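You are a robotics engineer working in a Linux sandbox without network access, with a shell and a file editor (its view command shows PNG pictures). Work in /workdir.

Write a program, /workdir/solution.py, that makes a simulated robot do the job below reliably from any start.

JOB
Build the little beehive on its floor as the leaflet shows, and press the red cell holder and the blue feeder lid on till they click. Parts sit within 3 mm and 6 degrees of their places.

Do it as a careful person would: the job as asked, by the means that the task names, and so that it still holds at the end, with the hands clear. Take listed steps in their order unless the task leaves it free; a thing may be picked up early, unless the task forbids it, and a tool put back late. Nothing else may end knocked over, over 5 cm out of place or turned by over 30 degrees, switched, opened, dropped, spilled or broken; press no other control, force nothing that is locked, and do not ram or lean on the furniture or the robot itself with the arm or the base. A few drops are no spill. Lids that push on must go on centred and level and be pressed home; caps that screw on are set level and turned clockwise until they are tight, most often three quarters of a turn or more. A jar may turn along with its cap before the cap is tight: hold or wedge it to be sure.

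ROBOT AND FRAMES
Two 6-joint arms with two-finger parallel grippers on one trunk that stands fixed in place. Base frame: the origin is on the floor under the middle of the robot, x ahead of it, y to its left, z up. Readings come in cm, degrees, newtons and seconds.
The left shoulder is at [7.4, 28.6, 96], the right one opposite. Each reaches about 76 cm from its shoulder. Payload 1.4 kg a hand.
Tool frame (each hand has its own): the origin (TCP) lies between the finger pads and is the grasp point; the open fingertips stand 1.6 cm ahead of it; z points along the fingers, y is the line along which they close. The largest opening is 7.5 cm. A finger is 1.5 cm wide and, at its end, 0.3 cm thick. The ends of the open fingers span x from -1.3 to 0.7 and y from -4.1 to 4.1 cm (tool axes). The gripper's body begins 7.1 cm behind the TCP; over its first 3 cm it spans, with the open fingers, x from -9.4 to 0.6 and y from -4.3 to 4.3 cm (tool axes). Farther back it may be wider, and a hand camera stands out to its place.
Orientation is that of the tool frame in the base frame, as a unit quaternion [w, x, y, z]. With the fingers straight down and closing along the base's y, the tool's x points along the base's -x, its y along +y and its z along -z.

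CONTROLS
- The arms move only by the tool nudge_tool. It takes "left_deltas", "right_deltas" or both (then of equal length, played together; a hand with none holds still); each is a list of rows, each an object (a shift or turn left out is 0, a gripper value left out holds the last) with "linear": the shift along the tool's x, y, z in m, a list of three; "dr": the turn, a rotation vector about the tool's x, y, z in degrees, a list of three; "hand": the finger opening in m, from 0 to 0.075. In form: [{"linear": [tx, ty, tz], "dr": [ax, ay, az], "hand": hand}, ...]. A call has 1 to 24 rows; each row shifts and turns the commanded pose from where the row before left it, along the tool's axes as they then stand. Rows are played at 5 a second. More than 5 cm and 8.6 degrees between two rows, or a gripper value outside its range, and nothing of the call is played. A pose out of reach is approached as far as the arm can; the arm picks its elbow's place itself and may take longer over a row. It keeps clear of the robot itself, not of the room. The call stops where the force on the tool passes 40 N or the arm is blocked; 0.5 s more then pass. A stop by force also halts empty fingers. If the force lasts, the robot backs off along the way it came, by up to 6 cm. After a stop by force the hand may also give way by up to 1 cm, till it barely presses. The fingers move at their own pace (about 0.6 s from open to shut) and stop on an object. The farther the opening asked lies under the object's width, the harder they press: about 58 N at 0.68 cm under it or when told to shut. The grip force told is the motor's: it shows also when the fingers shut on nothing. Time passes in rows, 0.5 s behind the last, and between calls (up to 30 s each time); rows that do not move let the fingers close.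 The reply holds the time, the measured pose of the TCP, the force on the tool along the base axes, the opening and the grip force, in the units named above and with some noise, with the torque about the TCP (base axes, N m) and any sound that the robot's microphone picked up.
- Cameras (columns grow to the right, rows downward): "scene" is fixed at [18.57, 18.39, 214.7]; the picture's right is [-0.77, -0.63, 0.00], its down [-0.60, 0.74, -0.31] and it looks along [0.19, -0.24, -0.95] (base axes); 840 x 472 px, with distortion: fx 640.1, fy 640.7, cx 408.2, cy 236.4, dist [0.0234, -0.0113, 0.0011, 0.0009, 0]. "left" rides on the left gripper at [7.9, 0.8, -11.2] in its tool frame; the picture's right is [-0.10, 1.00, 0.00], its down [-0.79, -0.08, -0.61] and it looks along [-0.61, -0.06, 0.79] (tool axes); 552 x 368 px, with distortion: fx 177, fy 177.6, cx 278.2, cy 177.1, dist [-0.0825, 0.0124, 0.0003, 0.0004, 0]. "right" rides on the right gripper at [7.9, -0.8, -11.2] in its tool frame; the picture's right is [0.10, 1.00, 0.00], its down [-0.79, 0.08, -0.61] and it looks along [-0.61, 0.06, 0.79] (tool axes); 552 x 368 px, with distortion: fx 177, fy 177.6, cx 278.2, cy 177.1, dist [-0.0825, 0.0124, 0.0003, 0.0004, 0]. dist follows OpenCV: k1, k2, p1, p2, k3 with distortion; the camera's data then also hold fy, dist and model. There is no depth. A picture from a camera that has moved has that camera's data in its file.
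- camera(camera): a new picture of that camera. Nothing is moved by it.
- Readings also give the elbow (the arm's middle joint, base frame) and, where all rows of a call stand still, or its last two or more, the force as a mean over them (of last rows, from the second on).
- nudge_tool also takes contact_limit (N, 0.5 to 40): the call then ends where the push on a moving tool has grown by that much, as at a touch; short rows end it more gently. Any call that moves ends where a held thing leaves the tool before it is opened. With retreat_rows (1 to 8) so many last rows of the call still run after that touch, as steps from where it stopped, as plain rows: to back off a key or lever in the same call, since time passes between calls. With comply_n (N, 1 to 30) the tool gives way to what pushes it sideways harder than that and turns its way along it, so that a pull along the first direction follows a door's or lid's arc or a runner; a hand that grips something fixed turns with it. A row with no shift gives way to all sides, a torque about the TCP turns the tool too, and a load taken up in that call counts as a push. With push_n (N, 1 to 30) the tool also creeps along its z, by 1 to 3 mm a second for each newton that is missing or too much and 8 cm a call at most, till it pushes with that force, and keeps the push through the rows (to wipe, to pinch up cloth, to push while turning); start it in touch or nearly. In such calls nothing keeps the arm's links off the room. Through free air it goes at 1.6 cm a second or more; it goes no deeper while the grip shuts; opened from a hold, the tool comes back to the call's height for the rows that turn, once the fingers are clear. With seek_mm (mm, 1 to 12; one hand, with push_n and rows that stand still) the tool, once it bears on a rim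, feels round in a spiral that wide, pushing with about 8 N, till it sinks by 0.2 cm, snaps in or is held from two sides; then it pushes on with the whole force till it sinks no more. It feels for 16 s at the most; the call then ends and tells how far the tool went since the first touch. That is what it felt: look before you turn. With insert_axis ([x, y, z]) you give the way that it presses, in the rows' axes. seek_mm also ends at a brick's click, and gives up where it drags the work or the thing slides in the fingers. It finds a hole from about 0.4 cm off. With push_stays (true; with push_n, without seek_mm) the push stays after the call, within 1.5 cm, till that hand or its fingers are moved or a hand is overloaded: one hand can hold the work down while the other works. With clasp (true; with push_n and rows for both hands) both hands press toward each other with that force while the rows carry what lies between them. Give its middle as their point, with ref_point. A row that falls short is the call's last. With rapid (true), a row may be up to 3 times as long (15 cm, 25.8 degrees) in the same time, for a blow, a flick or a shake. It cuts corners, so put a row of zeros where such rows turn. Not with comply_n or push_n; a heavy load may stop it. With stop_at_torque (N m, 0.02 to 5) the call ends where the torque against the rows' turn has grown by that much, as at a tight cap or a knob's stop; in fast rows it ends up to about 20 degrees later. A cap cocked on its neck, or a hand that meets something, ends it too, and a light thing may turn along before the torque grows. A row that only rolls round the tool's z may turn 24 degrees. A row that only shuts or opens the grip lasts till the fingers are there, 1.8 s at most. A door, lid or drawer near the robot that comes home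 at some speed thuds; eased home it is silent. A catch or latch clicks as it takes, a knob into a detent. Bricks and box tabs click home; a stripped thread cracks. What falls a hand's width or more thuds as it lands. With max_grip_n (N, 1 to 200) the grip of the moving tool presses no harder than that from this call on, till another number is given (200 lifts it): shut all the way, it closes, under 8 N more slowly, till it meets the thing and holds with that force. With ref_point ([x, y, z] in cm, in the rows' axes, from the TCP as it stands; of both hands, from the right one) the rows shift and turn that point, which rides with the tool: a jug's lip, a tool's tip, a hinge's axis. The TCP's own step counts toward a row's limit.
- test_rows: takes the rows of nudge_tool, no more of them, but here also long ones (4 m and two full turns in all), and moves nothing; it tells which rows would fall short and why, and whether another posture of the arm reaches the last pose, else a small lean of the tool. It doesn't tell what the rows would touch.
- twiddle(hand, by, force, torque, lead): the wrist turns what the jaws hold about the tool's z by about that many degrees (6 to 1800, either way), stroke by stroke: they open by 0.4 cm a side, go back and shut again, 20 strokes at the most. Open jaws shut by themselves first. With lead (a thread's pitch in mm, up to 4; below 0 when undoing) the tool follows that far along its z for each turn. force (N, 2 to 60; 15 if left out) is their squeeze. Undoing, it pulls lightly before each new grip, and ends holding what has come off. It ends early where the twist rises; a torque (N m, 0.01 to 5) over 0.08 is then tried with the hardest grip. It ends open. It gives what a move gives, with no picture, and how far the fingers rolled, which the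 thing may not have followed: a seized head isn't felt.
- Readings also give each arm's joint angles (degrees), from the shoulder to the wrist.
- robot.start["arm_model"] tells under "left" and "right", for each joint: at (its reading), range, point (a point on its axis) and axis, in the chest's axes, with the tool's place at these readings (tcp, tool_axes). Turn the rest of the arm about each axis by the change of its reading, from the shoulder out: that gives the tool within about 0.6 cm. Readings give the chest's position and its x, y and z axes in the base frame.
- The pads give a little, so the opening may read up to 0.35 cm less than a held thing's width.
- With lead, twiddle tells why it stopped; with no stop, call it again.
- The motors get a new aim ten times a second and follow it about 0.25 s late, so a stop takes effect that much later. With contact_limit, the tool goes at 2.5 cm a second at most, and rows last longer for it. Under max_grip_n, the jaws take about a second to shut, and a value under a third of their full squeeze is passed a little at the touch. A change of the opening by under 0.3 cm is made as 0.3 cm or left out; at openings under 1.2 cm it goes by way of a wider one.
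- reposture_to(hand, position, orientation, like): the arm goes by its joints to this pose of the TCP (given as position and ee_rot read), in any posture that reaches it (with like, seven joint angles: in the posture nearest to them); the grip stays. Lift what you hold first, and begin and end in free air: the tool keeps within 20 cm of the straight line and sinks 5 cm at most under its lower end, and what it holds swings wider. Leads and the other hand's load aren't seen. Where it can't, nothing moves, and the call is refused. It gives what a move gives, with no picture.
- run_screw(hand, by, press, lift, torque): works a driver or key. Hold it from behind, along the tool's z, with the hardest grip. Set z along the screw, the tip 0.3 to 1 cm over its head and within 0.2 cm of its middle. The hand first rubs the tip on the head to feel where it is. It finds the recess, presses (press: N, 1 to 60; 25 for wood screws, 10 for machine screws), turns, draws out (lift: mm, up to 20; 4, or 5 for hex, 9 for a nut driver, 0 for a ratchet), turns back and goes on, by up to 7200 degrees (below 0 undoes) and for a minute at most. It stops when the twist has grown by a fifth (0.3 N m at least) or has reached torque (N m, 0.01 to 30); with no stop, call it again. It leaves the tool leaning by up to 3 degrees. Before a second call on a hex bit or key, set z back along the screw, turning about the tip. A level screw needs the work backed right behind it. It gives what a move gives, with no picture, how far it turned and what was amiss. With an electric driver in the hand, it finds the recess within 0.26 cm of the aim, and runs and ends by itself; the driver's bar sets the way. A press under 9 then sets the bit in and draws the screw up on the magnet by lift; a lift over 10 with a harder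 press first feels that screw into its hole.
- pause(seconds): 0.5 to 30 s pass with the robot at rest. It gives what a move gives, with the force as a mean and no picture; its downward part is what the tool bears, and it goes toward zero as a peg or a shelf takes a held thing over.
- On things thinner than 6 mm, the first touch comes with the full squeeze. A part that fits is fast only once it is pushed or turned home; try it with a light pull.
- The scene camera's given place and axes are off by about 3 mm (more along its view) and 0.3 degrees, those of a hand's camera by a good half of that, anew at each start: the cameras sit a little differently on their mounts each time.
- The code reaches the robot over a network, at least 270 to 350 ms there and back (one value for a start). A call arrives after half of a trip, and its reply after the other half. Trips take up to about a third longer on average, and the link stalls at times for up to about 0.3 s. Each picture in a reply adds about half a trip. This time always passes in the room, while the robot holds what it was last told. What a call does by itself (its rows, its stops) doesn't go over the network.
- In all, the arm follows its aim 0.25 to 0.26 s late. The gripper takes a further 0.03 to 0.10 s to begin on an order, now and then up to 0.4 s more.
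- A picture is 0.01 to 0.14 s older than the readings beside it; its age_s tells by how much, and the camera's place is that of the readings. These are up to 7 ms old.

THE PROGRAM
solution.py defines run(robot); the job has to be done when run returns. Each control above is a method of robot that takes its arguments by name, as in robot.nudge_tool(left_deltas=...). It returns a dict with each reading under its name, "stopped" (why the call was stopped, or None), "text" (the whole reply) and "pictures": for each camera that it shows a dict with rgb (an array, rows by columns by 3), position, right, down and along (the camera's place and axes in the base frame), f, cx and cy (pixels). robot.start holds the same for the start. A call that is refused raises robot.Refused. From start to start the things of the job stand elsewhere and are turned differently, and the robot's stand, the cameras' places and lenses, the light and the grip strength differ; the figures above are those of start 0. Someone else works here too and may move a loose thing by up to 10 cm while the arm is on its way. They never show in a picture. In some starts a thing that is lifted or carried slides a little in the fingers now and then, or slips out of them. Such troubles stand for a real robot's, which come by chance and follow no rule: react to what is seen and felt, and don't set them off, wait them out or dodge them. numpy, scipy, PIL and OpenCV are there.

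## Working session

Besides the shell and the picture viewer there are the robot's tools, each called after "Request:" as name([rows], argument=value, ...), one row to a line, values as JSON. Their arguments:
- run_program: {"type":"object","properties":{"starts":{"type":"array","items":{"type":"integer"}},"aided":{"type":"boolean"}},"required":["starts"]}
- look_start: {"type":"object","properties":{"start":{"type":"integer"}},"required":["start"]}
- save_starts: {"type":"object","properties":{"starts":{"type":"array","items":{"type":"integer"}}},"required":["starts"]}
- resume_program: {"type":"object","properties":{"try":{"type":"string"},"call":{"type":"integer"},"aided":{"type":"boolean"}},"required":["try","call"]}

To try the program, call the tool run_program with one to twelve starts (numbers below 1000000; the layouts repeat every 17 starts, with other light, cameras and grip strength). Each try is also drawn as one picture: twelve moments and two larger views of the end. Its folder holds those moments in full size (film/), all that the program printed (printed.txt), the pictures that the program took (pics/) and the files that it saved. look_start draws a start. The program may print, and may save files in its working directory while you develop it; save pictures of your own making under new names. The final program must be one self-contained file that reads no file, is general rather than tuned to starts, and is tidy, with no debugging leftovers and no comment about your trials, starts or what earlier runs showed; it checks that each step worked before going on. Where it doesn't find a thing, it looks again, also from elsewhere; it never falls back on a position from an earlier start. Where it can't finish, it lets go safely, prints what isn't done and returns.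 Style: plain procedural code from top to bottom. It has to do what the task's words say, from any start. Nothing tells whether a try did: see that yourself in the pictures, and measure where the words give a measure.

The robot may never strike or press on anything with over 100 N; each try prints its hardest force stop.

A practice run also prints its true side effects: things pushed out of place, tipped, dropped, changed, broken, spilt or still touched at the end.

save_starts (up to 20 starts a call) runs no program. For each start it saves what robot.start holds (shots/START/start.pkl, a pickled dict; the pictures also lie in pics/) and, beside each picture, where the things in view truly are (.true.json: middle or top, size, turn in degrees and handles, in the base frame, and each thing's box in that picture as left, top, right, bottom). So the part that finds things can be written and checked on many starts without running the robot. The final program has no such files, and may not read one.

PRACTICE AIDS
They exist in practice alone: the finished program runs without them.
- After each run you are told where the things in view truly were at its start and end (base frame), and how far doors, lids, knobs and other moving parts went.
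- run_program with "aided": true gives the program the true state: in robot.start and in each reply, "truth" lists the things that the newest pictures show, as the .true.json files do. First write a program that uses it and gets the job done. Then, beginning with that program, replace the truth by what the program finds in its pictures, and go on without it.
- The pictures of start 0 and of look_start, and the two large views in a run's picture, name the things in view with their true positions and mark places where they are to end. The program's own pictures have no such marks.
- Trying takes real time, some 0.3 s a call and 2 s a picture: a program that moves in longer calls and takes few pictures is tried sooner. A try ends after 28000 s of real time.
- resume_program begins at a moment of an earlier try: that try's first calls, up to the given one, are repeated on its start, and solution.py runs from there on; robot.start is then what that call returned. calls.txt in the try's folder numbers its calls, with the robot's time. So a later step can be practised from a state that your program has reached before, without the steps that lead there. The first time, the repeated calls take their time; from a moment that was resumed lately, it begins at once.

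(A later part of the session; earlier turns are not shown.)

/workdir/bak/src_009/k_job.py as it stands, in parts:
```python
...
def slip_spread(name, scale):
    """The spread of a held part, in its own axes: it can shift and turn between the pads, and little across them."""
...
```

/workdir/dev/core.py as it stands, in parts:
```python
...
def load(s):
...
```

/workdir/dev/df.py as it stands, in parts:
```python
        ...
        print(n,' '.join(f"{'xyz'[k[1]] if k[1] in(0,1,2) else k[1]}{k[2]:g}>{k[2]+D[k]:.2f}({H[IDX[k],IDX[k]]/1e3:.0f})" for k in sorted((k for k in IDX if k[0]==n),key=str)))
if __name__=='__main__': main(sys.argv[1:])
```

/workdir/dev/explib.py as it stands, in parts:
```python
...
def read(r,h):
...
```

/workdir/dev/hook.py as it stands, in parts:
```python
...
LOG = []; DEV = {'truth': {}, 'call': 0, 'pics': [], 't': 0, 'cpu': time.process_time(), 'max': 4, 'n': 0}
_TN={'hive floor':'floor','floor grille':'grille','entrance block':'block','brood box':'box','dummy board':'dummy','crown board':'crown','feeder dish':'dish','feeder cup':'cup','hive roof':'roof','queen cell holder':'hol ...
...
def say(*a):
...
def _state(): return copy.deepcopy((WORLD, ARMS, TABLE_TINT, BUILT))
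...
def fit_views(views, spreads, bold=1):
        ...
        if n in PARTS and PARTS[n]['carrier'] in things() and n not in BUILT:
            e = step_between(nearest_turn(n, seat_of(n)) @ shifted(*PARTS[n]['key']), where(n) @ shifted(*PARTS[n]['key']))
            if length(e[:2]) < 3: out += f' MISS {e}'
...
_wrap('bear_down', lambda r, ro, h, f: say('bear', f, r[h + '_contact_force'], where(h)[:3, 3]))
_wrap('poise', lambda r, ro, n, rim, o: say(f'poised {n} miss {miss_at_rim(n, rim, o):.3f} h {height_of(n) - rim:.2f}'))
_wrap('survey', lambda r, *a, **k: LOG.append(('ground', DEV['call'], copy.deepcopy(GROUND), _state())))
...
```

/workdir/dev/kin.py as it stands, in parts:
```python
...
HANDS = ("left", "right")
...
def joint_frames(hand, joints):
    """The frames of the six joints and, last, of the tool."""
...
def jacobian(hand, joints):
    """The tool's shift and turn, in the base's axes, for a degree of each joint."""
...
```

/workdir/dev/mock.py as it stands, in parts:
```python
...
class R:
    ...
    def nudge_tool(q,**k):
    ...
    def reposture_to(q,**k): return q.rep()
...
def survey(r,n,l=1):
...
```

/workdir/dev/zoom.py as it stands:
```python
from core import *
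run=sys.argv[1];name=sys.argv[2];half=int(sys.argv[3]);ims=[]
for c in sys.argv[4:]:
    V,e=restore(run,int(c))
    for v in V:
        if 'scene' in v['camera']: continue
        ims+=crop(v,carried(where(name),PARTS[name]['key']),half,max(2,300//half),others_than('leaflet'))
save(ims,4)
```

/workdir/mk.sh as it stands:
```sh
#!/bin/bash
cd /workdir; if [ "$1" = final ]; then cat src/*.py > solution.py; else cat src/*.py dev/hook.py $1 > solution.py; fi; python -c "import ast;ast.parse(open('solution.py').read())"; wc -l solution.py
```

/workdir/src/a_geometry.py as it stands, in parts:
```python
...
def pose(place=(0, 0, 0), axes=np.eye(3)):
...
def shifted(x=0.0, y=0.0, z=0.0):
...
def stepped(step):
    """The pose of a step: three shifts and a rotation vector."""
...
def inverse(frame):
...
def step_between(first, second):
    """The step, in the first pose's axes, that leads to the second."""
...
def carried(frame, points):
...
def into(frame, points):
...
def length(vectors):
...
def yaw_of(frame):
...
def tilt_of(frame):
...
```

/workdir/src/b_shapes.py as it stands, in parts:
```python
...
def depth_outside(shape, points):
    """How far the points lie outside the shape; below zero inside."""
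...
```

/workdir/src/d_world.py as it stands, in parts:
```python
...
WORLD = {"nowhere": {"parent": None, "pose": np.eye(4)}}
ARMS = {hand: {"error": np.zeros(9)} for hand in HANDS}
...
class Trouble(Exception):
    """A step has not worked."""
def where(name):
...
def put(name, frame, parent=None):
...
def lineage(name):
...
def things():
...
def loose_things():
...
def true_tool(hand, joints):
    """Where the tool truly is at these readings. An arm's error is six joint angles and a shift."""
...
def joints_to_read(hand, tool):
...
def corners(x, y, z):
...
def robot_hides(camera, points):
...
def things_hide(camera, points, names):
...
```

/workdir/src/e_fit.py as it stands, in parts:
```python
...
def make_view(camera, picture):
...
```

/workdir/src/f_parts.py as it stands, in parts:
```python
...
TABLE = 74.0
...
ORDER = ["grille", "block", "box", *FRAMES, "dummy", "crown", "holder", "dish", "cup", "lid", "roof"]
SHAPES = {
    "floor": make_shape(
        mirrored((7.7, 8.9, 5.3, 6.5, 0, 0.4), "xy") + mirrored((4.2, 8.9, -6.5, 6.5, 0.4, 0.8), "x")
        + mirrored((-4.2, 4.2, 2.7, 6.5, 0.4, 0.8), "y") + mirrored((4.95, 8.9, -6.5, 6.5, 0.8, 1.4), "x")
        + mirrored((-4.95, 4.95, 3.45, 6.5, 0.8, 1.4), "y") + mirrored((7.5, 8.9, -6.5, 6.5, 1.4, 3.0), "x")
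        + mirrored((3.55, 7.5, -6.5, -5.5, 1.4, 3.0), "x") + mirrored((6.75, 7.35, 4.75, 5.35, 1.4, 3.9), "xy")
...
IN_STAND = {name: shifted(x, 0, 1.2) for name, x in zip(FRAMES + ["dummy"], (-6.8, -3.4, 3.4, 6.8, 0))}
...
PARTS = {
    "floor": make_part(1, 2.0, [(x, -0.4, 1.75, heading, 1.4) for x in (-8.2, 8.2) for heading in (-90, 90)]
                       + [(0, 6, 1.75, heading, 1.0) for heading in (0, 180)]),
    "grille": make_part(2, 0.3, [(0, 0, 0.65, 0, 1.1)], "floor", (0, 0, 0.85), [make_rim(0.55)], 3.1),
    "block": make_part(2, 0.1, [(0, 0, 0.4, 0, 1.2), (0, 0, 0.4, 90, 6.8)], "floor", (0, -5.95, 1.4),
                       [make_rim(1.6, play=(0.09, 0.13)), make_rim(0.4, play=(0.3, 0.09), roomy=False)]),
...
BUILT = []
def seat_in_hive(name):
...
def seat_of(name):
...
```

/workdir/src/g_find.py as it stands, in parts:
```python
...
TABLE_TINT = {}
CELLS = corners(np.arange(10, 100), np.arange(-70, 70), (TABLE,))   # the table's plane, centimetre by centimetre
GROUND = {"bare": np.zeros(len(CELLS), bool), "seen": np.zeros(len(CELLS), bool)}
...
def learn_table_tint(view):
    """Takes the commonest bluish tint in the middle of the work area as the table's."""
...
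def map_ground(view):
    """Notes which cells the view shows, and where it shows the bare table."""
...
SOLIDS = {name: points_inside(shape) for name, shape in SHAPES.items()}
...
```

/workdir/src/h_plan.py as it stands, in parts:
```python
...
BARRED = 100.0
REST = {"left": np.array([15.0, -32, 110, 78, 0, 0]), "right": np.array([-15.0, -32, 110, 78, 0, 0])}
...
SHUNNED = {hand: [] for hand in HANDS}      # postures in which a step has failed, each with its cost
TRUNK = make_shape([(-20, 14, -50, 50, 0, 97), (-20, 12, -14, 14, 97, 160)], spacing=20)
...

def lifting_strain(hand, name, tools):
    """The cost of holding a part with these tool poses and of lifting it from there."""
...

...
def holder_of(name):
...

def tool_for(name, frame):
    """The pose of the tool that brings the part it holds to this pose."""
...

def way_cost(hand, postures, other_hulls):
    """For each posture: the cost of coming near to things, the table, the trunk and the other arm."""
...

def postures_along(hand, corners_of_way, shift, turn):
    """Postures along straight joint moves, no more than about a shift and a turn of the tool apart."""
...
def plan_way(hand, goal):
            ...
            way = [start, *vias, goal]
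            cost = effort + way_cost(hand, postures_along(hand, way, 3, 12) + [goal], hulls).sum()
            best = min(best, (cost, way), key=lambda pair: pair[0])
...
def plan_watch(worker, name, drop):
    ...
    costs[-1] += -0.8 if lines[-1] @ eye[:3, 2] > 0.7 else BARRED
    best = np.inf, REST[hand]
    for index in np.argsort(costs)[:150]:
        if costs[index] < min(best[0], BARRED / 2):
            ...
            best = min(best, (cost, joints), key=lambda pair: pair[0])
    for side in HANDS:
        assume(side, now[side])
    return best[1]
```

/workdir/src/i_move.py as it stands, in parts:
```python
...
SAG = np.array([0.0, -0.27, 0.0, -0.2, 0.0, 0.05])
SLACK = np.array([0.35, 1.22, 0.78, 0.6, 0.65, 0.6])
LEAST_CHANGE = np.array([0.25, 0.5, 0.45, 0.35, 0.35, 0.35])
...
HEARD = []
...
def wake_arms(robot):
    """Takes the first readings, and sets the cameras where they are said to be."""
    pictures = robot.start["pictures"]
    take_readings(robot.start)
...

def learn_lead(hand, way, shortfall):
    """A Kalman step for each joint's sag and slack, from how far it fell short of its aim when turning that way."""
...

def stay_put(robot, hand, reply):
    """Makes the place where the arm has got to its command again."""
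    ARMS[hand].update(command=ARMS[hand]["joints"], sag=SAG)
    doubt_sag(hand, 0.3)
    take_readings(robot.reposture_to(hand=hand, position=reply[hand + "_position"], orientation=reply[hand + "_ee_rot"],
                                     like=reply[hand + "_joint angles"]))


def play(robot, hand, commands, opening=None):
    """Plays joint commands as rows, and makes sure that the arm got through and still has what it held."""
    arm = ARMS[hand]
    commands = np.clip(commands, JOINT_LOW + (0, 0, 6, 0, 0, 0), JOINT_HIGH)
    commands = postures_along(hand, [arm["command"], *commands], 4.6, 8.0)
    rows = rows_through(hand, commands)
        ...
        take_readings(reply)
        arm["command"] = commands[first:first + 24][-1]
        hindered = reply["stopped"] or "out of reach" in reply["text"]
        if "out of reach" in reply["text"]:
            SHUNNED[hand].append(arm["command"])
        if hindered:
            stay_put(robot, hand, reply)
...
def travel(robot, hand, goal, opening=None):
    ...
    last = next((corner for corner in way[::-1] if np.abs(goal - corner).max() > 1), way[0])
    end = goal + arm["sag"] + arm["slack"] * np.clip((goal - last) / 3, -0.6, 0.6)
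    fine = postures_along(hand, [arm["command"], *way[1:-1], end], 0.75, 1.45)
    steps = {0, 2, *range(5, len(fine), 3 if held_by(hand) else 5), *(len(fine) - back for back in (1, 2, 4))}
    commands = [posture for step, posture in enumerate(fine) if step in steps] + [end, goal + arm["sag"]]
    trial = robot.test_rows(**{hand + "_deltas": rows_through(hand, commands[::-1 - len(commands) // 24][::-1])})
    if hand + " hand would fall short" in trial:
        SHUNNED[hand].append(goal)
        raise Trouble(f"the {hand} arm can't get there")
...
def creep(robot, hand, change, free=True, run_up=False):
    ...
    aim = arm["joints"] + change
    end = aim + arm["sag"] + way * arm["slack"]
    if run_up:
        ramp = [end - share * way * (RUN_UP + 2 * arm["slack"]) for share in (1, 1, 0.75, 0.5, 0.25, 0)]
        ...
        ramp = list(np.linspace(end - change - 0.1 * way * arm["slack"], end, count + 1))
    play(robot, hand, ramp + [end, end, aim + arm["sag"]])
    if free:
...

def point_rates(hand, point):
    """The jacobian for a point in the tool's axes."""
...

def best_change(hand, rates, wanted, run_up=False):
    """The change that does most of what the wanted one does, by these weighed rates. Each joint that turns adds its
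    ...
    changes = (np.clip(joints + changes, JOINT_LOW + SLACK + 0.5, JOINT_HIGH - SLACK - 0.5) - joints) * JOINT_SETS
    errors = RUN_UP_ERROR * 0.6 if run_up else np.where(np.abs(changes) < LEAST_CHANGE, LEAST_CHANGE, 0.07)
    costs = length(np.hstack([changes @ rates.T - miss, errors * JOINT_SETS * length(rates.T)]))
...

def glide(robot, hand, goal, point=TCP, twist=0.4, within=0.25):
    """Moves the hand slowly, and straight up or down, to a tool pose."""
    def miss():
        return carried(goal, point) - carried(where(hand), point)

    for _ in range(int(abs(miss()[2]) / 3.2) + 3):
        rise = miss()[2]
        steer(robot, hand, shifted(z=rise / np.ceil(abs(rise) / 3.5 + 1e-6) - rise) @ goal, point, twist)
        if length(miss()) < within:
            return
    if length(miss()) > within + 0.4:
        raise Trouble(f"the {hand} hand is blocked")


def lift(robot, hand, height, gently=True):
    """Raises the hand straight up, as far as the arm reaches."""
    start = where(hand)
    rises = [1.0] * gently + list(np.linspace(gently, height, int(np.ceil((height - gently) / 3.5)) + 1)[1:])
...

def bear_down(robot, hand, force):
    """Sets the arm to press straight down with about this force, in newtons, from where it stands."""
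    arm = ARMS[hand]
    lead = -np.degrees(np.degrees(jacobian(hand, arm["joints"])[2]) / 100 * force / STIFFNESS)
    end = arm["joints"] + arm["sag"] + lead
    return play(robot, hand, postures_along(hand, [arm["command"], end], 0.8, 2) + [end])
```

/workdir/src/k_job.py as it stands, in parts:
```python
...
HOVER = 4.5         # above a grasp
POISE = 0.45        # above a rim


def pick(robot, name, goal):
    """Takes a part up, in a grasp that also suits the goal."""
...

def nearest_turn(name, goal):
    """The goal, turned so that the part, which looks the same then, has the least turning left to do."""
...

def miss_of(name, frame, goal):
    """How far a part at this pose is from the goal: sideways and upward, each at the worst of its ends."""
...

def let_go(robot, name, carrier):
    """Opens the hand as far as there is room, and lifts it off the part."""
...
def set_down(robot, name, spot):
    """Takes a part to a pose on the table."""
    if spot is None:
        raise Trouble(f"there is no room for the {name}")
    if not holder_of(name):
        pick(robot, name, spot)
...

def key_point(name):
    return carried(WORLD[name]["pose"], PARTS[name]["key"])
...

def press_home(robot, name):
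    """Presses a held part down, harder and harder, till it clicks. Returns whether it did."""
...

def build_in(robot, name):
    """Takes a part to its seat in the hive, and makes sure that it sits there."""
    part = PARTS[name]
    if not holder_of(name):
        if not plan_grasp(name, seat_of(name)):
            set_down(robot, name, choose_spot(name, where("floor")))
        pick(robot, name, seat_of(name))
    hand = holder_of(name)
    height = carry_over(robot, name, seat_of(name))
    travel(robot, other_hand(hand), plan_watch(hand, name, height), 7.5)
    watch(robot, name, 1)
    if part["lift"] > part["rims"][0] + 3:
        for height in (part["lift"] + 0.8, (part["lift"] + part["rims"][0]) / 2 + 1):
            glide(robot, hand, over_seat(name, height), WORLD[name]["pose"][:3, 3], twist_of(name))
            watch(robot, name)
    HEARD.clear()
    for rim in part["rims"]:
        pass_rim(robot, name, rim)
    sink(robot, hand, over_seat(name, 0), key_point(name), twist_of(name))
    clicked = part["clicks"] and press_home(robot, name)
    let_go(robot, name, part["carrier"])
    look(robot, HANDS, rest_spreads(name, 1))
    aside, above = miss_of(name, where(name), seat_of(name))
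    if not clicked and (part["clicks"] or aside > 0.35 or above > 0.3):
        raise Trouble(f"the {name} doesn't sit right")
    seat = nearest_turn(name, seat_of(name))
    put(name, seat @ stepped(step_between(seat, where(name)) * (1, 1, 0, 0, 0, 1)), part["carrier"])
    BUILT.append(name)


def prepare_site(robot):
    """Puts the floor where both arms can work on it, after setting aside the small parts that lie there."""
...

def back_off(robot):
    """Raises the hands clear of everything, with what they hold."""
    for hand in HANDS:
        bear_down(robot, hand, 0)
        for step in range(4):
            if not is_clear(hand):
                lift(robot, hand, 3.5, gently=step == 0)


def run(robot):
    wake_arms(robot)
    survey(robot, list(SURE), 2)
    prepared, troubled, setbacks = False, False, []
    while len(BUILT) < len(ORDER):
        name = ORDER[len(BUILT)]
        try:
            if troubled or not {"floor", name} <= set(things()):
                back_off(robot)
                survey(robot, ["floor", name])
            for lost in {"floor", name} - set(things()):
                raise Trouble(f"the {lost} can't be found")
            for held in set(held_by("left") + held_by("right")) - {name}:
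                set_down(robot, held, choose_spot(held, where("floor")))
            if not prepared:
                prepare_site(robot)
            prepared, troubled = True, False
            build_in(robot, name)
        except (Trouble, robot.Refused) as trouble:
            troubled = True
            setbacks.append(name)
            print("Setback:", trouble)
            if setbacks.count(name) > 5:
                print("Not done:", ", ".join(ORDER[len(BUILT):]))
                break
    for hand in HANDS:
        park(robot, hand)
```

```bash
cd /workdir; cat > dev/ed.py <<'E'
def sub(f,a,b,n=1):
    f='/workdir/'+f;s=open(f).read(); assert s.count(a)>=1,(f,a); assert n==0 or s.count(a)==n,(f,a,s.count(a)); open(f,'w').write(s.replace(a,b))
def span(f,a,b,new):
    f='/workdir/'+f;s=open(f).read();i=s.index(a);j=s.index(b,i) if b else len(s);open(f,'w').write(s[:i]+new+s[j:])
E
python - <<'E'
import sys;sys.path.insert(0,'dev')
from ed import *
f='src/h_plan.py'
span(f,'def way_cost','def postures_along','''def way_room(hand, postures, other_hulls):
    """For each posture: how near it comes to things, the trunk and the other arm, and how high it is above the table."""
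    points = spread_over(np.array([true_tool(hand, joints) for joints in postures]), hand_and_load(hand))
    frames = np.array([joint_frames(hand, joints) for joints in postures])
    whole = np.hstack([points] + [spread_over(frames[:, index], part) for index, part in LINK_SKINS.items()])
    gaps = [gaps_to(name, where(name), whole) for name in things() if hand not in lineage(name)]
    gaps.append(depth_outside(TRUNK, whole.reshape(-1, 3)).reshape(len(postures), -1).min(axis=1))
    for hull, frame in other_hulls:
        gaps.append((into(frame, whole) @ hull["planes"][:, :3].T + hull["planes"][:, 3]).max(axis=2).min(axis=1) - 1.5)
    return np.min(gaps, axis=0), points[..., 2].min(axis=1) - TABLE


def way_cost(gaps, heights):
    return np.maximum(3.5 - gaps, 0) ** 2 + 20 * (np.minimum(gaps, heights) < 0.5) + np.maximum(11 - heights, 0) / 5


''')
sub(f,'way_cost(hand, postures_along(hand, way, 3, 12) + [goal], hulls).sum()','way_cost(*way_room(hand, postures_along(hand, way, 3, 12) + [goal], hulls)).sum()')
span(f,'    best = np.inf, REST[hand]\n    for index in np.argsort(costs)[:150]','    for side in HANDS:\n        assume(side, now','''    best = BARRED / 2, REST[hand]
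    for index in np.argsort(costs)[:300]:
        if costs[index] < best[0]:
            joints = joints_to_read(hand, tools[index])
            gaps, heights = way_room(hand, [joints], hulls)
            if min(gaps[0], heights[0] - 2) > 3:
                assume(hand, joints)
                hidden = robot_hides(hand + " camera", points) | things_hide(hand + " camera", points, loose_things())
                cost = costs[index] + 8 * hidden.mean() + 3 * way_cost(gaps - 1, heights)[0]
                best = min(best, (cost, joints), key=lambda pair: pair[0])
''')

f='src/i_move.py'
sub(f,'SLACK = np.array([0.35, 1.22, 0.78, 0.6, 0.65, 0.6])','SLACK = np.array([0.4, 1.35, 0.82, 0.64, 0.72, 0.6])')
sub(f,'''def learn_lead(hand''','''def point_rates(hand, point, joints=None):
    """The jacobian for a point in the tool's axes."""
    joints = ARMS[hand]["joints"] if joints is None else joints
    rates = jacobian(hand, joints)
    rates[:3] += np.cross(np.radians(rates[3:].T), true_tool(hand, joints)[:3, :3] @ point).T
    return rates


def lead_for(hand, joints, point, force):
    """How far the joints' commands have to lead for a point of the tool to bear upward with a force."""
    return np.degrees(np.degrees(point_rates(hand, point, joints)[2]) / 100 * force / STIFFNESS)


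def sag_at(hand, joints):
    """The lead that holds the arm in a posture, with what it carries."""
    return ARMS[hand]["sag"] + sum(
        lead_for(hand, joints, into(where(hand), carried(where(name), SOLIDS[name].mean(axis=0))), PARTS[name]["weight"])
        for name in held_by(hand))


def learnt_lead(hand):
    return {key: ARMS[hand][key].copy() for key in ("sag", "slack", "doubt")}


def learn_lead(hand''')
span(f,'def stay_put','def play','''def stay_put(robot, hand, reply):
    """Makes the place where the arm has got to its command again."""
    command = ARMS[hand]["joints"]
    try:
        take_readings(robot.reposture_to(hand=hand, position=reply[hand + "_position"],
                                         orientation=reply[hand + "_ee_rot"], like=reply[hand + "_joint angles"]))
    except robot.Refused:
        return
    ARMS[hand].update(command=command, sag=SAG)
    doubt_sag(hand, 0.3)


''')
sub(f,'''        arm["command"] = commands[first:first + 24][-1]
        hindered = reply["stopped"] or "out of reach" in reply["text"]
        if "out of reach" in reply["text"]:
            SHUNNED[hand].append(arm["command"])
''','''        arm["command"] = arm["joints"] if reply["stopped"] else commands[first:first + 24][-1]
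        hindered = reply["stopped"] or "out of reach" in reply["text"]
        if "out of reach" in reply["text"] and "other arm" not in reply["text"]:
            SHUNNED[hand].append((arm["command"], 20))
''')
sub(f,'''    end = goal + arm["sag"] + arm["slack"] * np.clip((goal - last) / 3, -0.6, 0.6)
''','''    rest = goal + sag_at(hand, goal)
    end = rest + arm["slack"] * np.clip((goal - last) / 3, -0.6, 0.6)
''')
sub(f,'[end, goal + arm["sag"]]','[end, rest]')
sub(f,'SHUNNED[hand].append(goal)','SHUNNED[hand].append((goal, 20))')
sub(f,'''    end = aim + arm["sag"] + way * arm["slack"]
''','''    rest = aim + sag_at(hand, aim)
    end = rest + way * arm["slack"]
''')
sub(f,'ramp + [end, end, aim + arm["sag"]]','ramp + [end, end, rest]')
span(f,'def point_rates(hand, point):','def best_change','')
sub(f,'errors = RUN_UP_ERROR * 0.6 if run_up else np.where(np.abs(changes) < LEAST_CHANGE, LEAST_CHANGE, 0.07)','errors = np.where(run_up | (np.abs(changes) > LEAST_CHANGE), RUN_UP_ERROR * 0.5, LEAST_CHANGE)')
span(f,'def glide','def lift','''def glide(robot, hand, goal, point=TCP, twist=0.4, within=0.25):
    """Moves the hand slowly, and straight up or down, to a tool pose."""
    def miss():
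        return carried(goal, point) - carried(where(hand), point)

    lead = learnt_lead(hand)
    for _ in range(int(abs(miss()[2]) / 3.2) + 4):
        rise = miss()[2]
        steer(robot, hand, shifted(z=rise / np.ceil(abs(rise) / 3.5 + 1e-6) - rise) @ goal, point, twist)
        if length(miss()) < within:
            return
    ARMS[hand].update(lead)
    if length(miss()) > within + 0.4:
        raise Trouble(f"the {hand} hand is blocked")


''')
span(f,'def bear_down',None,'''def bear_down(robot, hand, force):
    """Sets the arm to press straight down with about this force, in newtons, from where it stands."""
    arm = ARMS[hand]
    end = arm["joints"] + sag_at(hand, arm["joints"]) + lead_for(hand, arm["joints"], TCP, -force)
    return play(robot, hand, postures_along(hand, [arm["command"], end], 0.8, 2) + [end])
''')

f='src/k_job.py'
span(f,'def pick','def nearest_turn','''def reach_for(robot, name, goal):
    """Brings a hand to above a part, for a grasp that also suits the goal. Returns the plan."""
    for _ in range(3):
        plan = plan_grasp(name, goal)
        if not plan:
            break
        go_to(robot, plan["hand"], shifted(z=HOVER) @ where(name) @ plan["grasp"], plan["opening"])
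        look(robot, [plan["hand"]], rest_spreads(name, 1))
        if lifting_strain(plan["hand"], name, where(name) @ plan["grasp"]) < BARRED:
            return plan
        lift(robot, plan["hand"], 3.5, gently=False)
    raise Trouble(f"no hand can take the {name}")


def pick(robot, name, goal):
    """Takes a part up."""
    plan = reach_for(robot, name, goal)
    hand, grasp, sunk = plan["hand"], plan["grasp"], WORLD[name]["parent"] is not None
    glide(robot, hand, shifted(z=2.2) @ where(name) @ grasp, twist=0.7)
    look(robot, [hand], rest_spreads(name, 0.3))
    glide(robot, hand, where(name) @ grasp, twist=0.7)
    off = step_between(where(name) @ grasp, where(hand)) * (1, 0, 1, 0, 1, 0)
    set_grip(robot, hand, 0)
    if not -0.6 < ARMS[hand]["opening"] - plan["width"] < 0.4 + plan["slant"] / 25:
        set_grip(robot, hand, plan["opening"])
        raise Trouble(f"the fingers missed the {name}")
    put(name, where(hand) @ inverse(grasp @ stepped(off)), hand)
    ARMS[hand]["width"] = ARMS[hand]["opening"]
    lift(robot, hand, max(3.5, sunk * (PARTS[name]["lift"] + 1.5)), gently=sunk)
    look(robot, [hand], {name: slip_spread(name, 1) + plan["slant"] / 4 * np.repeat((0.02, 1), 3)})


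''')
span(f,'def tool_for','def miss_of','')
span(f,'def miss_of','def let_go','''def miss_of(name, frame, goal, key=TCP):
    """How far a part at this pose is off the goal, in the seat's axes, at each of its ends at the key's height."""
    reach = SHAPES[name]["high"] * (1, 1, 0) * (0.7 if PARTS[name]["round"] else 1)
    ends, goal = key + corners((-1, 1), (-1, 1), (0,)) * reach, nearest_turn(name, goal)
    off = (carried(frame, ends) - carried(goal, ends)) @ goal[:3, :3]
    return np.c_[np.tile(off.mean(axis=0)[:2], (4, 1)), off[:, 2]] if PARTS[name]["round"] else off


def carry_over(robot, name, goal):
    """Carries a held part to above the goal. Returns how far above."""
    height = max(PARTS[name]["lift"], 1.5) + 2
    go_to(robot, holder_of(name), shifted(z=height) @ best_placing(name, goal)[1])
    return height


''')
sub(f,'''    if spot is None:
        raise Trouble(f"there is no room for the {name}")
''','')
span(f,'def key_point','def press_home','''def key_point(name, rim):
    return carried(WORLD[name]["pose"], rim["key"])


def twist_of(name, rim):
    return 3.0 if PARTS[name]["round"] else 28 * rim["play"].min() / SHAPES[name]["high"][:2].max()


def over_seat(name, height, offset=(0, 0)):
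    """The tool's pose with the held part so far off its seat."""
    return tool_for(name, shifted(*offset, height) @ nearest_turn(name, seat_of(name)))


def shoulder_turn(name, rim, drop):
    """The change of the shoulder alone that lowers a held part by drop. No other move is as steady."""
    return -drop / point_rates(holder_of(name), key_point(name, rim))[2, 1] * SHOULDER


def height_over(name, rim):
    return where(name)[2, 3] - seat_of(name)[2, 3] - rim["height"]


def miss_at_rim(name, rim, offset):
    """How far aside a held part would pass the rim if the shoulder lowered it, as a share of its play."""
    hand = holder_of(name)
    tool = true_tool(hand, ARMS[hand]["joints"] + shoulder_turn(name, rim, height_over(name, rim)))
    off = miss_of(name, tool @ WORLD[name]["pose"], shifted(*offset) @ seat_of(name), rim["key"])
    return length(off[:, :2] / rim["play"]).max()


def is_poised(name, rim, offset, share):
    return miss_at_rim(name, rim, offset) < share and 0 < height_over(name, rim) < POISE + 0.45


def poise(robot, name, rim, offset):
    """Brings a held part to just above a rim, where the shoulder alone will take it in."""
    hand, lead = holder_of(name), learnt_lead(holder_of(name))
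    for _ in range(4):
        rates = point_rates(hand, key_point(name, rim))
        rates[:2] = seat_of(name)[:2, :2].T @ (rates[:2] - np.outer(rates[:2, 1] / rates[2, 1], rates[2]))
        rates /= np.array([*rim["play"] / 3, 0.16, 1.0, 1.0, twist_of(name, rim)])[:, None]
        wanted = joints_to_read(hand, over_seat(name, rim["height"], offset)) + shoulder_turn(name, rim, -POISE)
        change = best_change(hand, rates, wanted - ARMS[hand]["joints"], rim["roomy"])
        if change.any():
            creep(robot, hand, change, rim["roomy"], rim["roomy"])
        if is_poised(name, rim, offset, 0.75):
            return
    ARMS[hand].update(lead)


def pass_rim(robot, name, rim):
    """Lines a held part up over a rim and lowers it past; where it catches, it tries again a little aside."""
    hand = holder_of(name)
    for attempt in range(5):
        offset = 0.06 * max(attempt - 1, 0) ** 0.7 * np.array([np.cos(2.4 * attempt), np.sin(2.4 * attempt)])
        if attempt or height_over(name, rim) > POISE + 0.6:
            above = over_seat(name, rim["height"] + POISE + 0.25)
            glide(robot, hand, above, key_point(name, rim), twist_of(name, rim), 0.35)
            watch(robot, name)
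        for _ in range(3):
            if not is_poised(name, rim, offset, 0.9):
                poise(robot, name, rim, offset)
                watch(robot, name)
        creep(robot, hand, shoulder_turn(name, rim, height_over(name, rim) + 0.5), free=False)
        watch(robot, name)
        off = miss_of(name, where(name), seat_of(name), rim["key"])
        if off[:, 2].max() < rim["height"] - 0.12 or PARTS[name]["clicks"] and length(off[:, :2]).max() < 0.15:
            return
    raise Trouble(f"the {name} won't go in")


''')
span(f,'def build_in','def prepare_site','''def build_in(robot, name):
    """Takes a part to its seat in the hive, and makes sure that it sits there."""
    part, last_rim = PARTS[name], PARTS[name]["rims"][-1]
    if moving_cost(name, seat_of(name)) > BARRED / 4 or name in loose_things() and not best_grasp(name, seat_of(name)):
        set_down(robot, name, choose_spot(name, where("floor")))
    if not holder_of(name):
        pick(robot, name, seat_of(name))
    hand = holder_of(name)
    height = carry_over(robot, name, seat_of(name))
    travel(robot, other_hand(hand), plan_watch(hand, name, height), 7.5)
    watch(robot, name, 1)
    if part["lift"] > part["rims"][0]["height"] + 3:
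        glide(robot, hand, over_seat(name, part["lift"] - 0.5), key_point(name, last_rim), twist_of(name, last_rim))
        watch(robot, name)
    HEARD.clear()
    for rim in part["rims"]:
        pass_rim(robot, name, rim)
    sink(robot, hand, over_seat(name, 0), key_point(name, last_rim), twist_of(name, last_rim))
    clicked = part["clicks"] and press_home(robot, name)
    let_go(robot, name, part["carrier"])
    look(robot, HANDS, rest_spreads(name, 1))
    off = miss_of(name, where(name), seat_of(name), last_rim["key"])
    if not clicked and (part["clicks"] or length(off[:, :2]).max() > 0.35 or off[:, 2].max() > 0.3):
        raise Trouble(f"the {name} doesn't sit right")
    seat = nearest_turn(name, seat_of(name))
    put(name, seat @ stepped(step_between(seat, where(name)) * (1, 1, 0, 0, 0, 1)), part["carrier"])
    BUILT.append(name)


''')
span(f,'def back_off',None,'''def back_off(robot):
    """Raises the hands clear of everything, with what they hold."""
    for hand in HANDS:
        bear_down(robot, hand, 0)
        for step in range(4):
            if not is_clear(hand):
                lift(robot, hand, 3.5, gently=step == 0)


def free_hands(robot, but=None):
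    """Sets down on the table what the hands hold, but for one part."""
    for name in set(held_by("left") + held_by("right")) - {but}:
        set_down(robot, name, choose_spot(name, where("floor")))


def withdraw(robot):
    """Leaves the work with the hands empty and parked."""
    for attempt in range(4):
        try:
            if attempt or len(BUILT) < len(ORDER):
                back_off(robot)
            if attempt < 3:
                free_hands(robot)
            for hand in HANDS:
                park(robot, hand)
            return
        except (Trouble, robot.Refused) as trouble:
            print("Setback:", trouble)


def run(robot):
    wake_arms(robot)
    prepared, troubled, setbacks = False, False, 0
    while len(BUILT) < len(ORDER) and setbacks < MOST_SETBACKS:
        name = ORDER[len(BUILT)]
        try:
            if not TABLE_TINT:
                survey(robot, list(SURE), 2)
            elif troubled or not {"floor", name} <= set(things()):
                back_off(robot)
                survey(robot, ["floor", name])
            for lost in {"floor", name} - set(things()):
                raise Trouble(f"the {lost} can't be found")
            free_hands(robot, but=name)
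            if not prepared:
                prepare_site(robot)
            prepared, troubled = True, False
            build_in(robot, name)
            setbacks = 0
            for hand in HANDS:
                SHUNNED[hand].clear()
        except (Trouble, robot.Refused) as trouble:
            print("Setback:", trouble)
            troubled, setbacks = True, setbacks + 1
            for hand in HANDS:
                SHUNNED[hand].append((ARMS[hand]["joints"], 4))
    withdraw(robot)
    if len(BUILT) < len(ORDER):
        print("Not done:", ", ".join(ORDER[len(BUILT):]))
''')
sub(f,'POISE = 0.45        # above a rim\n','POISE = 0.45        # above a rim\nMOST_SETBACKS = 8   # with one part\n')
f='dev/hook.py'
sub(f,"shifted(*PARTS[n]['key'])","shifted(*PARTS[n]['rims'][-1]['key'])",0)
sub(f,"h {height_of(n) - rim:.2f}","h {height_over(n, rim):.2f}")
sub('dev/zoom.py',"PARTS[name]['key']","PARTS[name]['rims'][-1]['key']")
E
cat > dev/tp.py <<'E'
from core import *
def setw(s):
    st,T=load(s);BUILT.clear()
    if 'stand' not in T: T['stand']=T['dummy']@shifted(z=-1.2)
    put('stand',T['stand'])
    for n,p in T.items(): put(n,p,'stand' if n in IN_STAND else None)
    v=make_view('scene',st['pictures']['scene']);learn_table_tint(v);GROUND['bare'][:]=0;map_ground(v)
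    for h in HANDS:
        u=make_view(h,st['pictures'][h]);learn_table_tint(u);map_ground(u)
    GROUND['bare']|=(CELLS[:,0]>T['grille'][0,3]-4)&(CELLS[:,0]<62)&(abs(CELLS[:,1])<40)
    for h in HANDS: assume(h,REST[h])
    return T
def spot(n,site):
    try: return choose_spot(n,site)
    except Trouble: return None
if __name__=='__main__':
  for s in map(int,sys.argv[1:]):
    T=setw(s);t=time.time();site,way=choose_site();out=[f'{s} site {site[0,3]:.0f},{site[1,3]:.0f},{yaw_of(site):.0f} {time.time()-t:.0f}s']
    for n in way:
        p=spot(n,site);out.append(f'{n[:2]}>'+('None' if p is None else f'{p[0,3]:.0f},{p[1,3]:.0f}'))
        if p is not None: put(n,p)
    g=plan_grasp('floor',site);out.append('floor '+(f"{g['hand'][0]}{g['cost']:.0f} sl{g['slant']}" if g else 'X'));put('floor',site)
    for n in ORDER:
        seat=site@seat_in_hive(n);g=best_grasp(n,seat)
        if not g or g['cost']>25:
            p=spot(n,site);out.append(f'[{n}->'+('None' if p is None else f'{p[0,3]:.0f},{p[1,3]:.0f},{yaw_of(p):.0f} sl{plan_grasp(n,p)["slant"]} w{plan_grasp(n,p)["width"]}]'))
            if p is not None: put(n,p);g=best_grasp(n,seat)
        out.append(n[:2]+':'+(f"{g['hand'][0]}{g['cost']:.0f}/{180-tilt_of(g['grasp']):.0f}" if g else 'X'))
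        put(n,seat,PARTS[n]['carrier']);BUILT.append(n)
    print(' '.join(out),f'{time.time()-t:.0f}s',flush=True)
E
cd dev; export OMP_NUM_THREADS=1 OPENBLAS_NUM_THREADS=1; (timeout 560 python tp.py 0 1 2 3 4 5 6 7 8 > /tmp/a.txt 2>&1 & timeout 560 python tp.py 9 10 11 12 13 14 15 16 > /tmp/b.txt 2>&1; wait); cat /tmp/a.txt /tmp/b.txt
```

```text
0 site 42,-12,-75 5s gr>40,30 bl>57,-28 di>50,38 ho>42,-28 floor r1 sl0 gr:l3/30 bl:r2/30 bo:r1/30 fr:r5/15 fr:r1/15 fr:r1/15 fr:r0/15 du:r4/15 cr:r2/22 ho:r1/8 di:l1/30 cu:r2/15 li:l3/30 ro:l2/45 11s
1 site 42,-6,-90 3s gr>54,38 di>57,2 ho>52,-38 floor r2 sl0 gr:l1/22 bl:l2/22 bo:r1/38 fr:r5/22 fr:r2/22 fr:r1/15 fr:r0/15 du:r4/15 cr:l3/30 ho:r1/8 di:l2/30 cu:r3/8 li:l2/22 ro:l3/45 6s
2 site 38,-4,-30 6s gr>50,10 bl>50,-18 di>44,35 cu>27,-40 ho>47,28 floor r1 sl0 gr:l2/15 bl:r1/15 bo:r0/15 fr:r5/15 fr:r2/15 fr:r1/15 fr:r1/15 du:r4/15 cr:l2/22 ho:l2/22 di:l1/7 cu:r3/15 li:l2/15 ro:l5/52 15s
3 site 36,-6,-90 6s gr>54,40 bl>44,12 di>60,8 ho>42,38 floor r1 sl0 gr:l2/15 bl:l3/30 bo:r0/8 fr:r7/8 fr:r2/8 fr:r2/0 fr:r1/0 du:r4/0 cr:l5/15 ho:l3/22 di:l1/38 cu:l1/22 li:l2/15 ro:l2/38 9s
4 site 44,-12,-75 5s gr>52,32 di>30,25 ho>27,-12 floor r1 sl0 gr:l2/38 bl:r1/15 bo:r0/8 fr:r5/15 fr:r1/15 fr:r1/15 fr:r1/15 du:r4/15 cr:r2/15 ho:r1/8 di:l3/30 cu:r1/30 li:l4/30 ro:l2/52 9s
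5 site 36,-6,-30 4s gr>60,38 bl>40,8 di>27,35 ho>42,12 floor r0 sl0 gr:l3/22 bl:r3/8 bo:r0/8 fr:r6/0 fr:r3/0 fr:r2/8 fr:r1/8 du:r5/8 cr:l2/22 ho:l3/22 di:l1/22 cu:r2/38 li:l2/15 ro:l2/30 8s
6 site 38,-4,105 6s gr>50,-25 bl>44,20 di>50,38 floor r1 sl0 gr:r1/15 bl:l1/22 bo:r1/30 fr:r5/8 fr:r1/8 fr:r1/15 fr:r1/15 du:r5/15 cr:l3/8 ho:r6/15 di:l2/30 cu:r1/15 li:l3/23 ro:l1/30 10s
7 site 42,-10,-60 4s gr>30,-42 bl>37,-45 cu>60,30 ho>32,-32 floor r1 sl0 gr:r1/15 bl:r1/7 bo:r1/30 fr:r5/15 fr:r1/15 fr:r1/15 fr:r0/15 du:r4/15 cr:r2/8 ho:r1/8 di:r1/15 cu:l2/30 li:l3/22 ro:l3/45 13s
8 site 44,-4,-90 4s gr>57,-22 bl>57,-40 di>54,35 ho>47,-40 floor r3 sl0 gr:r2/22 bl:r1/22 bo:r2/45 fr:r6/30 fr:r2/22 fr:r1/22 fr:r1/22 du:r4/15 cr:l2/30 ho:r1/15 di:l1/22 cu:r1/22 li:l2/22 [roof->52,25,0 sl37 w1.8] ro:l2/45 9s
9 site 50,-6,-80 5s floor r1 sl0 gr:r2/15 [block->30,-2,30 sl0 w6.8] bl:r2/7 bo:r0/22 fr:r6/30 fr:r2/30 fr:r2/22 fr:r1/22 du:r5/22 cr:r4/30 ho:r8/30 di:l2/38 cu:r4/22 li:l3/30 ro:l4/52 6s
10 site 36,-4,-90 5s gr>42,32 bl>54,8 di>57,40 floor l1 sl0 gr:l2/15 bl:l3/22 bo:r0/8 fr:r7/15 fr:r2/8 fr:r2/8 fr:r1/8 du:r4/8 cr:l2/15 ho:r1/8 di:l1/22 cu:r3/15 li:l2/15 ro:l3/38 8s
11 site 50,-14,-45 4s gr>57,25 bl>37,-45 ho>34,-30 floor r2 sl0 gr:l2/45 bl:r2/15 bo:r2/45 fr:r5/22 fr:r1/22 fr:r1/22 fr:r1/30 du:r4/30 cr:r2/30 ho:r2/22 di:r1/15 cu:r2/22 li:l5/38 [roof->60,18,150 sl30 w1.8] ro:l3/52 8s
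12 site 42,-6,-90 3s gr>52,32 bl>40,30 di>34,38 cu>34,-40 ho>60,40 floor r1 sl0 gr:l1/22 bl:l2/15 bo:r1/30 fr:r5/22 fr:r1/22 fr:r1/15 fr:r0/15 du:r4/15 cr:l3/30 ho:l3/30 di:l1/22 cu:r1/22 li:l2/22 ro:l2/45 9s
13 site 38,-6,-30 9s gr>44,18 floor r1 sl0 gr:l2/15 bl:r2/22 bo:r0/0 fr:r5/8 fr:r2/8 fr:r2/8 fr:r1/8 du:r5/15 cr:l2/30 ho:r2/22 di:r1/15 cu:r1/22 li:l2/23 ro:l2/30 10s
14 site 36,-4,-30 6s gr>44,8 bl>42,-22 ho>42,-40 floor r2 sl0 gr:l1/8 bl:r1/7 bo:r0/8 fr:r7/8 fr:r3/8 fr:r3/8 fr:r2/8 du:r6/8 cr:l2/7 ho:r1/8 di:r6/38 cu:l2/30 li:l2/0 ro:l2/22 9s
15 site 46,-4,-90 4s gr>57,32 bl>37,40 ho>50,38 floor r2 sl0 gr:l1/30 bl:l2/15 bo:r1/38 fr:r6/30 fr:r2/30 fr:r2/22 fr:r1/22 du:r4/22 cr:l2/38 ho:l4/30 di:r2/38 cu:r3/30 li:l2/22 [roof->57,22,150 sl37 w1.8] ro:l2/45 7s
16 site 38,-6,90 2s gr>57,35 bl>32,-42 di>34,32 ho>52,-22 floor r2 sl0 gr:l2/22 bl:r1/0 bo:r3/30 fr:r5/8 fr:r1/8 fr:r1/15 fr:r1/15 du:r4/15 cr:l2/22 ho:r1/8 di:l2/30 cu:r3/30 li:l4/30 ro:l2/38 9s
```

```bash
cd /workdir; cat > dev/e11.py <<'E'
ORDER[:] = ['holder', 'lid']; DEV['max'] = 5
def prepare_site(robot): pass
def _tr(n):
    t = [x for x in DEV['truth'] if _TN.get(x['name']) == n]
    return t and (t[0]['centre'], t[0]['foot_top_z'], t[0].get('tilt'))
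def _peek(robot, name, tag):
    V = take_views(robot, HANDS); s = _state()
    LOG.append(('look', DEV['call'], DEV['pics'][-2:], s, s, {}, {}, DEV['truth'], 1)); say('PEEK', tag, _tr(name), HEARD)
def press_home(robot, name):
    hand = holder_of(name); _peek(robot, name, 0)
    try:
        for force in (9, 15, 20, 25, 29, 32, 35):
            if not HEARD: bear_down(robot, hand, force); _peek(robot, name, force)
        if not HEARD:
            bear_down(robot, hand, 0)
            for f in (20, 26, 30):
                if not HEARD:
                    r = robot.nudge_tool(**{hand + '_deltas': [{}] * 15}, push_n=f, insert_axis=(-where(hand)[2, :3]).tolist())
                    take_readings(r); say('PUSH', f, r[hand + '_contact_force'], where(hand)[:3, 3]); _peek(robot, name, f)
            stay_put(robot, hand, r)
    except Trouble:
        if not holder_of(name): raise
    bear_down(robot, hand, 0); _peek(robot, name, 'end')
    print(name, 'snap' if HEARD else 'NO SNAP', _tr(name))
    return bool(HEARD)
E
./mk.sh dev/e11.py
```

```text
2038 solution.py
```

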